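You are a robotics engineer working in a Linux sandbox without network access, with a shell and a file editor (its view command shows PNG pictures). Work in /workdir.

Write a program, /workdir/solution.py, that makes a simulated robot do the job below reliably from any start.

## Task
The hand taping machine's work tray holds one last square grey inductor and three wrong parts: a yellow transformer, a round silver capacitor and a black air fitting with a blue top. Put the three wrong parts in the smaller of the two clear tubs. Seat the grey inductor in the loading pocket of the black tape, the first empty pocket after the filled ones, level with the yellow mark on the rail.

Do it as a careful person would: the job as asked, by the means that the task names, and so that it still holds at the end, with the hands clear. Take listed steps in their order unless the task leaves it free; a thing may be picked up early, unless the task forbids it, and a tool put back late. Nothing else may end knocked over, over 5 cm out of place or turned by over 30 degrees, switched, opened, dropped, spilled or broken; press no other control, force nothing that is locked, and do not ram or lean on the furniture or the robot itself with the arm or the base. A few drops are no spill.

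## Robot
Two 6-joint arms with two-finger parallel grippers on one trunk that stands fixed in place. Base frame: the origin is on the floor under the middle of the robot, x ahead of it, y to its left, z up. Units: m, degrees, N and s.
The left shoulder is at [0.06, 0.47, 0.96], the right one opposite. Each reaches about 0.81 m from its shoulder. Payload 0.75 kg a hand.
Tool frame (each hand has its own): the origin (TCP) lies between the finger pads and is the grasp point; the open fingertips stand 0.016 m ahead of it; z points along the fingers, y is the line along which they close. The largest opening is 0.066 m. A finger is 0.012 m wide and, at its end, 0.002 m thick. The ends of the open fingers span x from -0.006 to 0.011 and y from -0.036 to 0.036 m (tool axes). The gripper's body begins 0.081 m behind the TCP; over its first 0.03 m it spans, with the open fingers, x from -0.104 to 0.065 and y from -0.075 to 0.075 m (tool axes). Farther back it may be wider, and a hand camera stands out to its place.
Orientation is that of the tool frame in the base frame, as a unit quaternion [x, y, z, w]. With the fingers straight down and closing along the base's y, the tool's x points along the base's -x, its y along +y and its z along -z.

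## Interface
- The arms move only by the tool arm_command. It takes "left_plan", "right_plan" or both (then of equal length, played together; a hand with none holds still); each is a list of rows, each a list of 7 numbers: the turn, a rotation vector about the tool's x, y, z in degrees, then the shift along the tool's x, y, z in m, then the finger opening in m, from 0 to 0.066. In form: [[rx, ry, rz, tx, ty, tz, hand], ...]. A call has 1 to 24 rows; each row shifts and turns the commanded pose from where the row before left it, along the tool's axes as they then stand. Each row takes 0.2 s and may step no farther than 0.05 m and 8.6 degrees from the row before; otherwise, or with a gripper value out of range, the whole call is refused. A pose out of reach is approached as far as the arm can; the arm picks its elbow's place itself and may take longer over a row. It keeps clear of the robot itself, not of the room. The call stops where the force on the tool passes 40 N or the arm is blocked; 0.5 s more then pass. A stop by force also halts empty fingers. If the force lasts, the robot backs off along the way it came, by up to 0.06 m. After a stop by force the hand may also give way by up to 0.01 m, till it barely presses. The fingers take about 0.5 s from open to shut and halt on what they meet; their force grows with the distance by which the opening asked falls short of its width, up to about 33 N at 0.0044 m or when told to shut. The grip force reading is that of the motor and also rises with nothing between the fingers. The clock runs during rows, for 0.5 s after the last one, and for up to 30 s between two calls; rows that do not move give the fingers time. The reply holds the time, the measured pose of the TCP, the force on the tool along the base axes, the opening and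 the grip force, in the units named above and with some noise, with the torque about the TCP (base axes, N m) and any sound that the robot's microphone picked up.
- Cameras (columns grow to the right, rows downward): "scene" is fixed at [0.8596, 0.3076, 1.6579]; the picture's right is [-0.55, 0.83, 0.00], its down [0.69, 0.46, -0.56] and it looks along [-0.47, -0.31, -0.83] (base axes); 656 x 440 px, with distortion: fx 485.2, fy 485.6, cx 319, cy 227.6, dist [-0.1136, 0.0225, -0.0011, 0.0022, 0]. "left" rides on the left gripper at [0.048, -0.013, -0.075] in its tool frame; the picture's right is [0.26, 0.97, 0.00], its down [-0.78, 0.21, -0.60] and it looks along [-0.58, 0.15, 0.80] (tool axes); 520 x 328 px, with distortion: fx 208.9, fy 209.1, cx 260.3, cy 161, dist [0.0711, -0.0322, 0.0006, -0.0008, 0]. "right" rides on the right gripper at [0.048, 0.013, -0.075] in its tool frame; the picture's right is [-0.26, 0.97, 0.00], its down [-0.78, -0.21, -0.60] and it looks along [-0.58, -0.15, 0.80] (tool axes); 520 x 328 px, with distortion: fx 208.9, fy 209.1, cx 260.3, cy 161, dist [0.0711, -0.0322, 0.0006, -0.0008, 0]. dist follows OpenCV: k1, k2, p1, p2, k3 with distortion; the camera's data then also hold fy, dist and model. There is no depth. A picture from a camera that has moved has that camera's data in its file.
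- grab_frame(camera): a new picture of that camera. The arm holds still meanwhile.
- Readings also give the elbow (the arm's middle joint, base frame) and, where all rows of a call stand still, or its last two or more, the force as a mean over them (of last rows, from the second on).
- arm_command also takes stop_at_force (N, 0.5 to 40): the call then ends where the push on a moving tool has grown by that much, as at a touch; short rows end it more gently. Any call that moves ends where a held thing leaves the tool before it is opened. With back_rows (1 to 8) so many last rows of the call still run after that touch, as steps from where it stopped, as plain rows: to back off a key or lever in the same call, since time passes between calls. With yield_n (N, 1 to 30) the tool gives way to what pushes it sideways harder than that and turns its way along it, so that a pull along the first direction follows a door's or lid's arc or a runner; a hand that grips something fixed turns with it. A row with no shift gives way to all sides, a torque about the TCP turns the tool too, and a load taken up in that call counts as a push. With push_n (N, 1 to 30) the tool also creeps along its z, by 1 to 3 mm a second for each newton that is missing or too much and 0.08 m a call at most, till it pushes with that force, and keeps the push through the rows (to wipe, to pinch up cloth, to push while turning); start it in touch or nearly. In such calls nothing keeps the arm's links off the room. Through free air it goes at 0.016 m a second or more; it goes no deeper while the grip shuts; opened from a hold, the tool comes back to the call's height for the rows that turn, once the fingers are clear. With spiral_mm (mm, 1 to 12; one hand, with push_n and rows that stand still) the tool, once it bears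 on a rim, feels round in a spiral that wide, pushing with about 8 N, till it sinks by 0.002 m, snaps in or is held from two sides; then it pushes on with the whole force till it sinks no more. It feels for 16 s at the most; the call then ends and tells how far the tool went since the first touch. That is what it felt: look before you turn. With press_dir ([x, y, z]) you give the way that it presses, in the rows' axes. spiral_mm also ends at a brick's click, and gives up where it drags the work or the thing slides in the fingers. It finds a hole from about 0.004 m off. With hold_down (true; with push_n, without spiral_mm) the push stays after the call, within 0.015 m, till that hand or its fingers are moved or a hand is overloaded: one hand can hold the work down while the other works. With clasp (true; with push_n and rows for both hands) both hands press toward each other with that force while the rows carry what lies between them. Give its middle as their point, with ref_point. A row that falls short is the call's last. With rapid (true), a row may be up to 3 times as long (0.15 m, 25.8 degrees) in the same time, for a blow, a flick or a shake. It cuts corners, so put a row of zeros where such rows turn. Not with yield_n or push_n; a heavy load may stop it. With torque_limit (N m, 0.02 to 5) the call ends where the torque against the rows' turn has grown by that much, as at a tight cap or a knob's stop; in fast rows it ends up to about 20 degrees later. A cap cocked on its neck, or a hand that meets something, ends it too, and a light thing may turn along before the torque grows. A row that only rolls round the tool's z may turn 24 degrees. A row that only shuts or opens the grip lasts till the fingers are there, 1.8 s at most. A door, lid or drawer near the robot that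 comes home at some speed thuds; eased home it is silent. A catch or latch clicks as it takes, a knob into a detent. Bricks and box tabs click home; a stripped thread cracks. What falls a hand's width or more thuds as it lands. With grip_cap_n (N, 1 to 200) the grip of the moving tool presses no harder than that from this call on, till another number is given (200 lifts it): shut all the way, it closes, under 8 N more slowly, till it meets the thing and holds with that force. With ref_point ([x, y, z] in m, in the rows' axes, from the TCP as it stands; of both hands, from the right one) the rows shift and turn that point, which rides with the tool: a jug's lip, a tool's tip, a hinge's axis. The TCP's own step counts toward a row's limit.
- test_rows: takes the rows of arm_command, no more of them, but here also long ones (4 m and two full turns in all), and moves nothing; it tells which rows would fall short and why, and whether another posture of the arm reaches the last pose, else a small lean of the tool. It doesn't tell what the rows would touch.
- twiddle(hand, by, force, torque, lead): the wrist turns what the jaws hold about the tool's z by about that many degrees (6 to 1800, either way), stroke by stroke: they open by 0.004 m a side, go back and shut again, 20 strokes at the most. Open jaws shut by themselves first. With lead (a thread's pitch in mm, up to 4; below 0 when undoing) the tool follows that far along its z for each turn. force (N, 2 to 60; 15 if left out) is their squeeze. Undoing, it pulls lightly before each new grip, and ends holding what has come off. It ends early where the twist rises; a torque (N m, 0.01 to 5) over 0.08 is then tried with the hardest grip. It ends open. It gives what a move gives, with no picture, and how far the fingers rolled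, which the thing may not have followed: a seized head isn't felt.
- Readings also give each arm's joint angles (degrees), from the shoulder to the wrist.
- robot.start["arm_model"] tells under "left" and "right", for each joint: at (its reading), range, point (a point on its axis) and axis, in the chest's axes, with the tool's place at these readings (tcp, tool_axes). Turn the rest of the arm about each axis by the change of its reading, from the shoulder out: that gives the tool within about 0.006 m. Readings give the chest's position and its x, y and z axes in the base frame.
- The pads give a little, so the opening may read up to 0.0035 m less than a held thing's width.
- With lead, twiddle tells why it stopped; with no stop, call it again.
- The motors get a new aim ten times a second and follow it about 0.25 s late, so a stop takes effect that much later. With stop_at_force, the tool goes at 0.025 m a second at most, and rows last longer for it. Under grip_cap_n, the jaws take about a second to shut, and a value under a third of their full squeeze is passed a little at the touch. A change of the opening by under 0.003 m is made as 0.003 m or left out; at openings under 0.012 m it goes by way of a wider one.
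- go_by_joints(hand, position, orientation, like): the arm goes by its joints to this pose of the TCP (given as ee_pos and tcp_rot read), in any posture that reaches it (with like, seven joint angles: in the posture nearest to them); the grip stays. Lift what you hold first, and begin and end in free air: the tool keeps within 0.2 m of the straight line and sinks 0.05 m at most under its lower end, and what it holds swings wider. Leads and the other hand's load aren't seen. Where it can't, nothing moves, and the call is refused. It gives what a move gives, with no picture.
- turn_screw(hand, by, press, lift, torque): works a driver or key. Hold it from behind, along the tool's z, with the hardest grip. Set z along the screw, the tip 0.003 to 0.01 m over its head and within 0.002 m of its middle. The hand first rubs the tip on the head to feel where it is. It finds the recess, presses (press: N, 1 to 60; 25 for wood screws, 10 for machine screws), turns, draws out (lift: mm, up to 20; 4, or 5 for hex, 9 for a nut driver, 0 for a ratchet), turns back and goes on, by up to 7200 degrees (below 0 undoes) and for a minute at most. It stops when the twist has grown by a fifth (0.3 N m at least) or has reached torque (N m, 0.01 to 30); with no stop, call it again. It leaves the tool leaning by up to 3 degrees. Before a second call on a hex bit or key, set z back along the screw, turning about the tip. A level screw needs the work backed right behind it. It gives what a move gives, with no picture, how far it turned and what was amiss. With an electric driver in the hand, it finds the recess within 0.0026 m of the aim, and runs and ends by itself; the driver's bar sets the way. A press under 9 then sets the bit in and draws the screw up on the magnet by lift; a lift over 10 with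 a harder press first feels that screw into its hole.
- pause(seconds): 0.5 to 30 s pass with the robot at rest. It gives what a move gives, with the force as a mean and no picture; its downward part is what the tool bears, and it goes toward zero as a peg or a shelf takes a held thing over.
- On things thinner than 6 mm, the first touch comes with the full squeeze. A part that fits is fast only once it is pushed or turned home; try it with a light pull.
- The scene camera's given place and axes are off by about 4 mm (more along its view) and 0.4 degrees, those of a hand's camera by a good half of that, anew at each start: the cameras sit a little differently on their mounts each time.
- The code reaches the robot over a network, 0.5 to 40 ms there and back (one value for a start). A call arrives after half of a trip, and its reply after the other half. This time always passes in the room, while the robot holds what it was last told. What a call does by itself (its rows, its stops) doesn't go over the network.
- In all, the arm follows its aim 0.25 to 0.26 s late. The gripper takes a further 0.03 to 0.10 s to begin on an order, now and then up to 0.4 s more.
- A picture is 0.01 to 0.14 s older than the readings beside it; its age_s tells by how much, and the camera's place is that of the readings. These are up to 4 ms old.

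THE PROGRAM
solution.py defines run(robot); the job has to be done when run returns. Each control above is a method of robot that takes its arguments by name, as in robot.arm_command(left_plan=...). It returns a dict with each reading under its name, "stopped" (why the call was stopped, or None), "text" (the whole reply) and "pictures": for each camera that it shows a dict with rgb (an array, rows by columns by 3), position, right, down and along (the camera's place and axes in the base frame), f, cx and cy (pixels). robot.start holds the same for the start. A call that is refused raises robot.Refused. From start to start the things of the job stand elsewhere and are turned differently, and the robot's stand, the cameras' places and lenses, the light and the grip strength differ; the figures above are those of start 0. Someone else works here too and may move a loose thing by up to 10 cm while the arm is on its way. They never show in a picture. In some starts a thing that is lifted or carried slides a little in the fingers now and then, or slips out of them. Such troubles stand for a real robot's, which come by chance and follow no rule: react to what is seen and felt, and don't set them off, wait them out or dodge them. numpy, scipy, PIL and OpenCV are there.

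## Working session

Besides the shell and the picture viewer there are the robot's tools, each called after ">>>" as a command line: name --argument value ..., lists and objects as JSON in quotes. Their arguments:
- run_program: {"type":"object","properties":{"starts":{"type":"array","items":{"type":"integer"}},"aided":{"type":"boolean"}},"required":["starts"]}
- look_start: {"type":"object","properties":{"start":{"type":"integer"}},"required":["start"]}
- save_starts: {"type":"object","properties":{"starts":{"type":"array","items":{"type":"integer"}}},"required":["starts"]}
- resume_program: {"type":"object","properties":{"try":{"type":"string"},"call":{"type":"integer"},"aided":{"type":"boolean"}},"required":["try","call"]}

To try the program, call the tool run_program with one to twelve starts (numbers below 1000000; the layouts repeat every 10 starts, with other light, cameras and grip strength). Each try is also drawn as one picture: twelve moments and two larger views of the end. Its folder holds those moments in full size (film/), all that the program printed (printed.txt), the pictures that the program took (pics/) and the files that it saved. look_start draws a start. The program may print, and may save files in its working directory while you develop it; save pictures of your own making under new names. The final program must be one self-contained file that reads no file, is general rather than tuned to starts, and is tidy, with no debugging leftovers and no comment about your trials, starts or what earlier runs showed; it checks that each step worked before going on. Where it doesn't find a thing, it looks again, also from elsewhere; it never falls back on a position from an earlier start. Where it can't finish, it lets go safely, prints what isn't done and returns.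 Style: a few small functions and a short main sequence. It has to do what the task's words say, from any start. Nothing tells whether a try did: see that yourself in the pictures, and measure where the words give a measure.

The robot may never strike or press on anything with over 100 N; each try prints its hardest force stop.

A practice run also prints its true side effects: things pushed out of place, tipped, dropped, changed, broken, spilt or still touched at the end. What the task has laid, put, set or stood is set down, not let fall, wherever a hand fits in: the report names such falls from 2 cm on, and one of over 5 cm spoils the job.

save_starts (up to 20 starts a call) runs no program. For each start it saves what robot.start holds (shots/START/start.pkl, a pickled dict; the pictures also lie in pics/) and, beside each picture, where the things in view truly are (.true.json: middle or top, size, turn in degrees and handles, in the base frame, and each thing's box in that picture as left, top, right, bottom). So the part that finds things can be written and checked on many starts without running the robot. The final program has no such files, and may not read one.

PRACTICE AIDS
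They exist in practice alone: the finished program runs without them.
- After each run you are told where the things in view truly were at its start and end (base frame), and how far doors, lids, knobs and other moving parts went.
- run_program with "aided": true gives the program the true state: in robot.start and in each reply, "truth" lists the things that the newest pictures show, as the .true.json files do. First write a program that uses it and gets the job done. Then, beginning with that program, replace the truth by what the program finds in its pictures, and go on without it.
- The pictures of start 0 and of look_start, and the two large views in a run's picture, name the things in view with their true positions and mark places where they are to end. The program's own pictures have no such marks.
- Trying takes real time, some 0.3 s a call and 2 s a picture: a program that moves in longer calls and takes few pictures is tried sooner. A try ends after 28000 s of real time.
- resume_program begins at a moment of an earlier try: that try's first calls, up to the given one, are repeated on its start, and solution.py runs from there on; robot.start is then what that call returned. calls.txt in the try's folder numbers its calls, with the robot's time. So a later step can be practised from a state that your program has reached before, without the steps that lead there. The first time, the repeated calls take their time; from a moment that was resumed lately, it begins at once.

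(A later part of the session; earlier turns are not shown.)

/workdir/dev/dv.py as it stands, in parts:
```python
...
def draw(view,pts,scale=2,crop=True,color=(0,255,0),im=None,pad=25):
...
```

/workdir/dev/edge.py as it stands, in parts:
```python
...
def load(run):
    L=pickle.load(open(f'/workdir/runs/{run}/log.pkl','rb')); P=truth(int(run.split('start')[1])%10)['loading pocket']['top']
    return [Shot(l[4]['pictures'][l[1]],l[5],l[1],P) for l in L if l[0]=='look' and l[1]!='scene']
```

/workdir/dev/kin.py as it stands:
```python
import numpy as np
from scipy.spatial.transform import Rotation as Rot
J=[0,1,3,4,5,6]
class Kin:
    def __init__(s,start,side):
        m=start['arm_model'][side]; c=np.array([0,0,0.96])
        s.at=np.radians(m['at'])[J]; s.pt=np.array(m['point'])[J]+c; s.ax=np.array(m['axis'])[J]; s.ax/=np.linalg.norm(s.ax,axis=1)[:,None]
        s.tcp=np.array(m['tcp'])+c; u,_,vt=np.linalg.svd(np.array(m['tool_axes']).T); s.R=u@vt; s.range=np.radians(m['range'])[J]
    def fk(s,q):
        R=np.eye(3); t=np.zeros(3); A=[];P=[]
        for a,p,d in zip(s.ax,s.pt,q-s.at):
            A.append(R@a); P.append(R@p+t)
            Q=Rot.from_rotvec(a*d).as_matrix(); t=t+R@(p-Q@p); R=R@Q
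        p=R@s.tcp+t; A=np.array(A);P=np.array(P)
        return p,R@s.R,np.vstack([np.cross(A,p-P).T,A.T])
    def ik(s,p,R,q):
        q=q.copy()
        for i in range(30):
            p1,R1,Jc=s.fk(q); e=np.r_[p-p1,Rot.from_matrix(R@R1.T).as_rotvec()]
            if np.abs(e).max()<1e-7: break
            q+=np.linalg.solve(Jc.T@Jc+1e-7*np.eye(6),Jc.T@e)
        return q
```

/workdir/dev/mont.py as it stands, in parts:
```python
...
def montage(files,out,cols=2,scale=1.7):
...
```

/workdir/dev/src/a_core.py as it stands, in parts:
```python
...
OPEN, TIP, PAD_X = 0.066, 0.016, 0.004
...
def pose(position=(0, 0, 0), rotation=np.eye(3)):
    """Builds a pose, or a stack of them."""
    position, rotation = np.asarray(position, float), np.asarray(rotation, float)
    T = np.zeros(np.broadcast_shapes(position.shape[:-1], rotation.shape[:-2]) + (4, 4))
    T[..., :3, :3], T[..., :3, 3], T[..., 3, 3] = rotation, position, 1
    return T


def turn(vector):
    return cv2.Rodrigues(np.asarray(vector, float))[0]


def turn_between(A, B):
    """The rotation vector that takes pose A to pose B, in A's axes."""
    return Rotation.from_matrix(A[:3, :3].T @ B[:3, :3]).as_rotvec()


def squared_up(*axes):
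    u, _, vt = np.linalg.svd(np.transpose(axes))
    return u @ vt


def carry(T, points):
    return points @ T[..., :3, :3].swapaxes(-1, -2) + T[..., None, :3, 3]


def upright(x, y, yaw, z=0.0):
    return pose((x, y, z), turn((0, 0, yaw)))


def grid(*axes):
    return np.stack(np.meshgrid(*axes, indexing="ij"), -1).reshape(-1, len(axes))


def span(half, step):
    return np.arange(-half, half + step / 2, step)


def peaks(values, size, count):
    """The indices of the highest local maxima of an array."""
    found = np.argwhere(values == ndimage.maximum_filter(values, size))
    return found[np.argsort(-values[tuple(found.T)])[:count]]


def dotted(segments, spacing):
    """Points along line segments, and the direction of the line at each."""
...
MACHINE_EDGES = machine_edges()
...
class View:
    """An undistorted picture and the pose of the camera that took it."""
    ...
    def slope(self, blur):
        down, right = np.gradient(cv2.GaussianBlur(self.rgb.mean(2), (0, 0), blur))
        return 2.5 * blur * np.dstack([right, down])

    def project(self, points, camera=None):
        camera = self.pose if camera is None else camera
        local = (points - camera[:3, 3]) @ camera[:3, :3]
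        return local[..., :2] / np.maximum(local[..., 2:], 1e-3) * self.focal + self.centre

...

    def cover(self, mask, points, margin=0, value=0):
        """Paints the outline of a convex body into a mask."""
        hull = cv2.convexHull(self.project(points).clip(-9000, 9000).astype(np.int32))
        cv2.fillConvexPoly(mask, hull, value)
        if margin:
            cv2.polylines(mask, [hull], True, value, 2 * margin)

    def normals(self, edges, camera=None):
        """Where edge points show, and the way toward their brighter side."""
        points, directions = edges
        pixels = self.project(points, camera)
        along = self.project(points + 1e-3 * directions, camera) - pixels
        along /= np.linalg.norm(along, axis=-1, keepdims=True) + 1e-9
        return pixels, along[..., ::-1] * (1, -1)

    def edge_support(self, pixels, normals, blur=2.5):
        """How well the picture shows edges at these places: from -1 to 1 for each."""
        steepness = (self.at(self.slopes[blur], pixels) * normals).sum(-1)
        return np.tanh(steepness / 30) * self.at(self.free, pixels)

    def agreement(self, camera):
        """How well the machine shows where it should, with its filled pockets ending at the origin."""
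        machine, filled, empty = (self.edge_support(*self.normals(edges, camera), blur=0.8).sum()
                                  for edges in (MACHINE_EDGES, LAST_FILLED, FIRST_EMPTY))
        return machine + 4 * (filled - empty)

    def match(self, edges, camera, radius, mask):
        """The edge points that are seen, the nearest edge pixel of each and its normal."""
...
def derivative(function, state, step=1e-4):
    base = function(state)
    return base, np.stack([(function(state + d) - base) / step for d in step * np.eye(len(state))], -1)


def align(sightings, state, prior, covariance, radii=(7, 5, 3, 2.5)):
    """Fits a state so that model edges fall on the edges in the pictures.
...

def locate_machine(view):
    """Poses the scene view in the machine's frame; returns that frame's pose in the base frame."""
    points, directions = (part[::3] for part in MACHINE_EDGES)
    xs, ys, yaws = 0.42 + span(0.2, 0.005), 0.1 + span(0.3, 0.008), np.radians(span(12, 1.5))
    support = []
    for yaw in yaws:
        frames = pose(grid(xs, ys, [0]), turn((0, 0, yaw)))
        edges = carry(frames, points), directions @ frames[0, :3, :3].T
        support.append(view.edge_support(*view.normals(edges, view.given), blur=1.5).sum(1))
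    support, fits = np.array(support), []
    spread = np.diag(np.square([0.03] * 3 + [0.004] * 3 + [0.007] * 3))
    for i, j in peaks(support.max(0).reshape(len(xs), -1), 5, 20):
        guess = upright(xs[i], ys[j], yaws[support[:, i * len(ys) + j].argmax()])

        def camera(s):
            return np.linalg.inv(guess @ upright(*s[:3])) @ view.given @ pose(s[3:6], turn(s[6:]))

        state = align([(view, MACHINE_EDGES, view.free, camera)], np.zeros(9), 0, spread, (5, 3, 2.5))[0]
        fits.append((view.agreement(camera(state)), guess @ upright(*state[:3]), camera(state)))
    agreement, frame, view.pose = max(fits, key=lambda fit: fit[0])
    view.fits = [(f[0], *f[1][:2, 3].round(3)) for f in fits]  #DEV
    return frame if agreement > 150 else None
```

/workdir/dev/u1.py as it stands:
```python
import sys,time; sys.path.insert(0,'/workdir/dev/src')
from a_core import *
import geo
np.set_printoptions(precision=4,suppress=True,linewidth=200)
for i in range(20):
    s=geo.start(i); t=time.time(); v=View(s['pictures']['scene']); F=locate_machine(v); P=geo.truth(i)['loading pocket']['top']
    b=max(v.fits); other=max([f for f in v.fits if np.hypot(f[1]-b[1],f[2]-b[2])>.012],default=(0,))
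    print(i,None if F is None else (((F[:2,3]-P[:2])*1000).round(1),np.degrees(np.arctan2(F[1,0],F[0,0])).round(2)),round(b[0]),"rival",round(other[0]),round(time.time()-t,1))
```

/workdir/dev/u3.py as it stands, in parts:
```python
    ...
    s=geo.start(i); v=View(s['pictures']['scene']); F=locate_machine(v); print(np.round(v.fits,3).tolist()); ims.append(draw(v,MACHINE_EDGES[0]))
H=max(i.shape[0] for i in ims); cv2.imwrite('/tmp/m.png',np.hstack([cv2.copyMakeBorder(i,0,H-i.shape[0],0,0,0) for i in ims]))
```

```bash
cd /workdir/dev/src; python3 - <<'E'
s=open('a_core.py').read()
i=s.index('def locate_machine')
s=s[:i]+'''def rough_frames(view):
    """The likeliest poses of the machine in the base frame, from a search over all of them."""
    points, directions = (part[::2] for part in MACHINE_EDGES)
    xs, ys, yaws = 0.42 + span(0.2, 0.005), 0.1 + span(0.3, 0.01), np.radians(span(12, 1.5))
    support = []
    for yaw in yaws:
        frames = pose(grid(xs, ys, [0]), turn((0, 0, yaw)))
        edges = carry(frames, points), directions @ frames[0, :3, :3].T
        support.append(view.edge_support(*view.normals(edges, view.given), blur=1.5).sum(1).reshape(len(xs), -1))
    return [upright(xs[i], ys[j], yaws[k]) for k, i, j in peaks(np.array(support), 5, 16)]


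def locate_machine(view):
    """Poses the scene view in the machine's frame; returns that frame's pose in the base frame."""
    spread = np.diag(np.square([0.03] * 3 + [0.004] * 3 + [0.007] * 3))

    def fit(guess):
        def camera(s):
            return np.linalg.inv(guess @ upright(*s[:3])) @ view.given @ pose(s[3:6], turn(s[6:]))

        state = align([(view, MACHINE_EDGES, view.free, camera)], np.zeros(9), 0, spread, (5, 3, 2.5))[0]
        return view.agreement(camera(state)), guess @ upright(*state[:3]), camera(state)

    _, frame, camera = max(map(fit, rough_frames(view)), key=lambda result: result[0])
    slides = pose(grid([0], span(0.3, 0.002), [0]))
    along_tape = np.array([view.agreement(np.linalg.inv(slide) @ camera) for slide in slides])
    fits = [fit(frame @ slides[k]) for k, in peaks(along_tape, 7, 8)]
    agreement, frame, view.pose = max(fits, key=lambda result: result[0])
    view.fits = [(f[0], *f[1][:2, 3].round(3)) for f in fits]  #DEV
    return frame if agreement > 150 else None
'''
open('a_core.py','w').write(s)
E
cat > b_arm.py <<'E'


# ---------------------------------------------------------------- arms

def finger_edges():
    """The outline of the open fingers' ends, in the tool's frame."""
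    y = OPEN / 2
    path = [(FE[0], y + FE[1], -0.02), (FE[2], y, TIP), (FE[3], y + FE[4], TIP), (FE[5], y + FE[6], -0.01)]
    one = np.array(list(zip(path, path[1:])))
    return dotted(np.vstack([one, one[:, ::-1] * (1, -1, 1)]), 0.002)


def finger_bodies(opening):
    """Convex bodies that hold the fingers, in the tool's frame."""
    slices = np.array([(-0.002, 0.011, 0.003, TIP), (-0.018, 0.021, 0.013, -0.02),
                       (-0.032, 0.031, 0.027, -0.05), (-0.032, 0.031, 0.030, -0.065)])
    rings = [[(x, opening / 2 + y, z) for x in (back, front) for y in (0, thick)]
             for back, front, thick, z in slices]
    return [np.array(a + b) * (1, side, 1) for a, b in zip(rings, rings[1:]) for side in (1, -1)]


class Arm:
    """One arm: its model, its calibration against the machine, and its moves.

    The calibration holds six joint offsets, a shift of the arm's base and one of its camera.
    """
    JOINTS = [0, 1, 3, 4, 5, 6]
    FRICTION = np.radians([0.15, 1.15, 0.42, 0.3, 0.2, 0.3])
    SPREAD = np.r_[np.radians([1, 1, 1, 3, 2.5, 4]), 0.015, 0.015, 0.005, [0.003] * 3]
    DRIFT = np.r_[np.radians([0.05, 0.1, 0.1, 0.15, 0.15, 0.15]), [0.0002] * 3, 0, 0, 0]

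    def __init__(self, robot, side, machine):
        self.robot, self.side, self.base = robot, side, np.linalg.inv(machine)
        start, model = robot.start, robot.start["arm_model"][side]
        chest = self.base @ pose(start["chest position"], squared_up(*start["chest axes"]))
        self.pivots = carry(chest, np.array(model["point"])[self.JOINTS])
        self.axes = np.array(model["axis"])[self.JOINTS] @ chest[:3, :3].T
        self.axes /= np.linalg.norm(self.axes, axis=1, keepdims=True)
        self.rest = np.radians(model["at"])[self.JOINTS]
        self.rest_tool = chest @ pose(model["tcp"], squared_up(*model["tool_axes"]))
        self.error, self.covariance = np.zeros(12), np.diag(self.SPREAD ** 2)
        self.lead, self.opening = np.zeros(6), OPEN
        self.read(start)
        self.mount = np.linalg.inv(self.forward(self.joints)) @ self.base @ View(start["pictures"][side]).given

    def forward(self, joints):
        T = np.eye(4)
        for axis, pivot, angle in zip(self.axes, self.pivots, joints - self.rest):
            rotation = turn(axis * angle)
            T = T @ pose(pivot - rotation @ pivot, rotation)
        return T @ self.rest_tool

    def inverse(self, goal, joints):
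        def miss(q):
            T = self.forward(q)
            return np.r_[T[:3, 3] - goal[:3, 3], 0.2 * turn_between(goal, T)]

        for _ in range(12):
            error, slopes = derivative(miss, joints, 1e-6)
            if abs(error).max() < 1e-5:
                break
            joints = joints - np.linalg.solve(slopes.T @ slopes + 1e-6 * np.eye(6), slopes.T @ error)
        return joints

    def true_tool(self, joints, error):
        return pose(error[6:9]) @ self.forward(joints + error[:6])

    @property
    def tool(self):
        return self.true_tool(self.joints, self.error)

    def read(self, reply):
        rotation = Rotation.from_quat(reply[self.side + "_tcp_rot"]).as_matrix()
        rough = np.radians(reply[self.side + "_joint angles"])[self.JOINTS]
        self.joints = self.inverse(self.base @ pose(reply[self.side + "_ee_pos"], rotation), rough)
        self.width = reply[self.side + "_width"]

    def photograph(self):
        """A new view, and the function that gives its camera's pose for a calibration."""
        view = View(self.robot.grab_frame(camera=self.side)["pictures"][self.side])
        joints = self.joints = self.inverse(self.base @ view.given @ np.linalg.inv(self.mount), self.joints)
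        for body in finger_bodies(self.width):
            view.cover(view.free, body, 3, camera=self.in_hand(self.error))
        return view, lambda error: self.true_tool(joints, error) @ self.in_hand(error)

    def in_hand(self, error):
        return pose(error[9:]) @ self.mount
E
python3 - <<'E'
s=open('/workdir/dev/src/a_core.py').read()
s=s.replace("def cover(self, mask, points, margin=0, value=0):","def cover(self, mask, points, margin=0, value=0, camera=None):").replace("cv2.convexHull(self.project(points).clip","cv2.convexHull(self.project(points, camera).clip")
open('/workdir/dev/src/a_core.py','w').write(s)
E
cd ..; cat > build.py <<'E'
import glob,re,sys
src=''.join(open(f).read() for f in sorted(glob.glob('/workdir/dev/src/[a-z]_*.py')))
open('/workdir/dev/sol.py','w').write(src)
if 'final' in sys.argv:
    open('/workdir/solution.py','w').write(''.join(l for l in src.splitlines(True) if '#DEV' not in l))
E
python3 build.py; python3 u1.py | sed 's/np.float64//;s/array//' | awk '{printf "%s; ",$0}'
cat > u4.py <<'E'
from sol import *
import geo,pickle
np.set_printoptions(precision=2,suppress=True,linewidth=200)
ALL,m=pickle.load(open('all2.pkl','rb'))
class Fake:
    def __init__(s,start): s.start=start
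    def grab_frame(s,camera): return {'pictures':{camera:s.pic}}
def shots(arm,S):
    out=[]
    for s in S:
        if s.side!=arm.side: continue
        arm.read(s.reading); arm.robot.pic=s.pic; out.append(arm.photograph()+(s,))
    return out
if __name__=='__main__':
    res={}
    for st,S in ALL.items():
        start=pickle.load(open(f'/workdir/runs/004_start{st}/start.pkl','rb')); F=upright(*S[0].P[:2],0)
        for side in('left','right'):
            arm=Arm(Fake(start),side,F); sh=shots(arm,S)
            def miss(e):
                o=[]
                for v,c,s in sh:
                    R,t=s.cam(s.v); T=c(e); o+=[np.r_[T[:3,3]-(t-s.P),.2*turn_between(T,pose(t,R))]*(s.good.sum()>100)]
                return np.r_[np.concatenate(o),e*1e-3/arm.SPREAD]
            from scipy.optimize import least_squares
            e=least_squares(miss,np.zeros(12),loss='soft_l1',f_scale=.002).x
            e,C=align([(v,MACHINE_EDGES,v.free,c) for v,c,s in sh],e,0,arm.covariance,(5,3,2.5,2.5))
            print(st,side,np.degrees(e[:6]),e[6:]*1e3,np.sqrt(C.diagonal()[9:])*1e3,[int(v.agreement(c(e))) for v,c,s in sh[:6]])
            mx=np.percentile([v.rgb for v,c,s in sh],90,axis=0); v=sh[0][0]
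            res[st,side]=(e,mx,v.focal,v.centre,arm.mount,arm.width)
    pickle.dump(res,open('bundle.pkl','wb'))
E
echo; python3 u4.py
```

```text
0 (([-4.5,  3.4]), (0.28)) 410 rival 307 3.4; 1 (([-2.9,  8.3]), (-0.03)) 353 rival 254 3.7; 2 (([-11.6,  12.2]), (-0.06)) 349 rival 314 3.6; 3 (([-12.9,   3.1]), (-0.06)) 277 rival 274 3.3; 4 (([ 2.6, -6.9]), (0.27)) 445 rival 414 3.5; 5 (([0.8, 3.8]), (-0.13)) 450 rival 387 3.5; 6 (([-7.4,  3.2]), (-0.31)) 361 rival 281 3.6; 7 (([0.6, 1.7]), (-0.16)) 503 rival 419 3.5; 8 (([ 3.5, -8.8]), (-0.19)) 488 rival 420 3.5; 9 (([-10.,  -2.]), (0.08)) 350 rival 288 3.6; 10 (([-3.2, -2.4]), (-0.25)) 470 rival 418 3.9; 11 (([-6.3, -2.7]), (-0.28)) 461 rival 376 3.9; 12 (([  9.2, -16.3]), (-0.37)) 316 rival 268 3.6; 13 (([-5.2,  1.3]), (-0.66)) 374 rival 299 3.7; 14 (([-3.5,  0.3]), (-0.13)) 366 rival 304 3.8; 15 (([2.9, 3.3]), (0.3)) 447 rival 382 3.6; 16 (([ -4.2, -13.6]), (0.37)) 361 rival 339 3.5; 17 (([-13.4,  -0.7]), (0.59)) 344 rival 297 3.4; 18 (([-3.1, -2.6]), (-0.09)) 275 rival 224 3.5; 19 (([-12.5,  -8.1]), (-0.07)) 368 rival 308 3.7; 
0 left [ 0.9063  0.7383 -0.6832 -3.4281  0.6596  1.5382] [ 1.0239 -4.6887  1.7536  2.1778 -0.7185 -3.5529] [0.3419 0.171  0.2771] [383, 163, 234, 134, 53, 47]
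0 right [ 0.6077  0.4902 -0.5403 -1.792   0.2741 -0.6955] [ 0.4061  1.5146  3.2604  0.0551  1.516  -3.4401] [0.2871 0.1614 0.4869] [270, 182, 114, 138, 206, 140]
1 left [0.0218 0.1592 0.5501 0.0991 0.6329 1.9361] [ 7.2233  1.0075  6.7523  3.0533 -1.0254 -1.8753] [0.4101 0.1717 0.3533] [358, 39, 175, 153, 234, 102]
1 right [-1.0605  0.7743 -0.408   3.0463 -1.5576 -1.5155] [-6.5484 -0.5673  5.9444 -1.7298 -0.6646  2.1772] [0.3523 0.2299 0.549 ] [272, 91, 14, 100, 95, 84]
8 left [ 0.3868  0.4373 -0.503  -1.5198  0.2823  6.7485] [-1.0286 -2.7496  1.9088 -1.7169  0.6164 -2.3677] [0.2911 0.1532 0.4318] [356, 327, 127, 297, 145, 107]
8 right [-1.1254  0.067  -0.3848  2.376  -1.7608  0.601 ] [-7.7517  4.0189  2.2238  1.0109  2.8862 -2.2298] [0.2894 0.1623 0.4871] [292, 122, 159, 215, 93, 53]
9 left [ 0.899   0.4814 -0.2172 -3.0719  0.751   2.1516] [ 3.8193 -3.8678  2.9457 -2.8706  2.7628  1.7472] [0.2236 0.1477 0.2877] [379, 128, 91, 195, 78, 254]
9 right [-0.9953  0.2308 -0.1685  3.1461  1.0267  4.4006] [ 4.4774 -0.3141  3.1217 -1.1176  1.7177 -1.1502] [0.2686 0.1702 0.5638] [255, 291, 203, 168, 94, 90]
3 left [-1.0061  0.1878 -0.4279  2.9697 -0.8244  0.4101] [-3.9477  2.9759  0.0476 -0.8483 -1.2646  2.9594] [0.3363 0.1783 0.3725] [349, 133, 97, 32, 306, 301]
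3 right [ 0.5547  0.4123 -0.4111 -2.4797  2.9381  1.9537] [ 9.455   5.0732 -1.1785 -0.7263  0.2064 -3.5501] [0.2346 0.2055 0.6135] [195, 91, 116, 60, 71, 151]
```

```bash
cd /workdir/dev; cat > u5.py <<'E'
import sol
from sol import *
import pickle; from dv import *
from scipy.optimize import least_squares
np.set_printoptions(precision=2,suppress=True,linewidth=200)
res=pickle.load(open('bundle.pkl','rb'))
V=[]
for key,(e,mx,f,c,mount,w) in res.items():
    v=View.__new__(View); v.rgb=mx.astype(np.float32); v.focal=f; v.centre=c; v.size=np.array(mx.shape[1::-1]); v.free=np.ones(mx.shape[:2],np.uint8); v.slopes={b:v.slope(b) for b in (.8,2.5)}
    v.pose=pose(e[9:])@mount; V.append((key,v,e,mount))
def edges(FE,flip):
    sol.FE=FE; p,d=finger_edges(); return p,d*flip
FE=np.array([-.016,0,0,.010,.001,.018,.009])
best=max((sum(v.edge_support(*v.normals(edges(FE,f))).sum() for _,v,_,_ in V),f) for f in(1,-1)); print(best); flip=best[1]
dm=np.zeros((len(V),3))
for rad in (10,7,5,3,3):
    M=[]
    E=edges(FE,flip)
    for k,(key,v,e,mount) in enumerate(V):
        pts,found,n=v.match(E,pose(e[9:]+dm[k])@mount,rad,v.free)
        idx=[np.argmin(np.linalg.norm(E[0]-p,axis=1)) for p in pts]; M.append((np.array(idx),found,n))
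    def seg_pts(F):
        # same sampling fractions as at match time
        y=OPEN/2
        def P(F): 
            path=[(F[0],y+F[1],-.02),(F[2],y,TIP),(F[3],y+F[4],TIP),(F[5],y+F[6],-.01)]; one=np.array(list(zip(path,path[1:]))); return np.vstack([one,one[:,::-1]*(1,-1,1)])
        o=[]
        for (a0,b0),(a,b) in zip(P(FE),P(F)):
            c=max(2,round(np.linalg.norm(b0-a0)/.002)); o.append(a+np.outer((np.arange(c)+.5)/c,b-a))
        return np.vstack(o)
    def miss(x):
        P=seg_pts(x[:7]); d=x[7:].reshape(-1,3)
        return np.r_[np.concatenate([((v.project(P[i],pose(e[9:]+d[k])@mount)-f)*n).sum(1) for k,((key,v,e,mount),(i,f,n)) in enumerate(zip(V,M))]),x[7:]/.0015,x[1]/.002]
    r=least_squares(miss,np.r_[FE,dm.ravel()],loss='soft_l1',f_scale=.5,x_scale=1e-3); FE=r.x[:7]; dm=r.x[7:].reshape(-1,3)
print('FE',FE*1e3,'rms',np.sqrt(np.median(r.fun**2)))
for k,(key,v,e,m) in enumerate(V): print(key,e[9:]*1e3,dm[k]*1e3,(e[9:]+dm[k])*1e3)
ims=[]
for k,(key,v,e,mount) in enumerate(V[:6]):
    v.pose=pose(e[9:]+dm[k])@mount; ims.append(draw(v,edges(FE,flip)[0],2,False)[170:560,220:920])
montage(ims,'/tmp/m.png',3,.75)
E
python3 u5.py
```

```text
(np.float64(448.84145869434684), 1)
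FE [-14.32   3.59  -1.19   8.91   0.2   13.16  15.09] rms 0.09867964339707853
(0, 'left') [ 2.18 -0.72 -3.55] [-0.29 -1.46  2.44] [ 1.89 -2.18 -1.12]
(0, 'right') [ 0.06  1.52 -3.44] [ 0.27 -0.82 -0.49] [ 0.32  0.7  -3.93]
(1, 'left') [ 3.05 -1.03 -1.88] [-1.23  2.79 -0.19] [ 1.82  1.77 -2.07]
(1, 'right') [-1.73 -0.66  2.18] [0.75 1.17 1.47] [-0.98  0.5   3.65]
(8, 'left') [-1.72  0.62 -2.37] [ 1.04 -0.75  1.53] [-0.67 -0.13 -0.84]
(8, 'right') [ 1.01  2.89 -2.23] [-0.25 -1.52  0.22] [ 0.76  1.37 -2.01]
(9, 'left') [-2.87  2.76  1.75] [-0.14 -1.58  1.19] [-3.01  1.19  2.93]
(9, 'right') [-1.12  1.72 -1.15] [-0.41 -0.26  1.8 ] [-1.53  1.46  0.65]
(3, 'left') [-0.85 -1.26  2.96] [0.33 1.66 1.66] [-0.51  0.4   4.62]
(3, 'right') [-0.73  0.21 -3.55] [-0.05 -0.1   3.24] [-0.78  0.1  -0.31]
```

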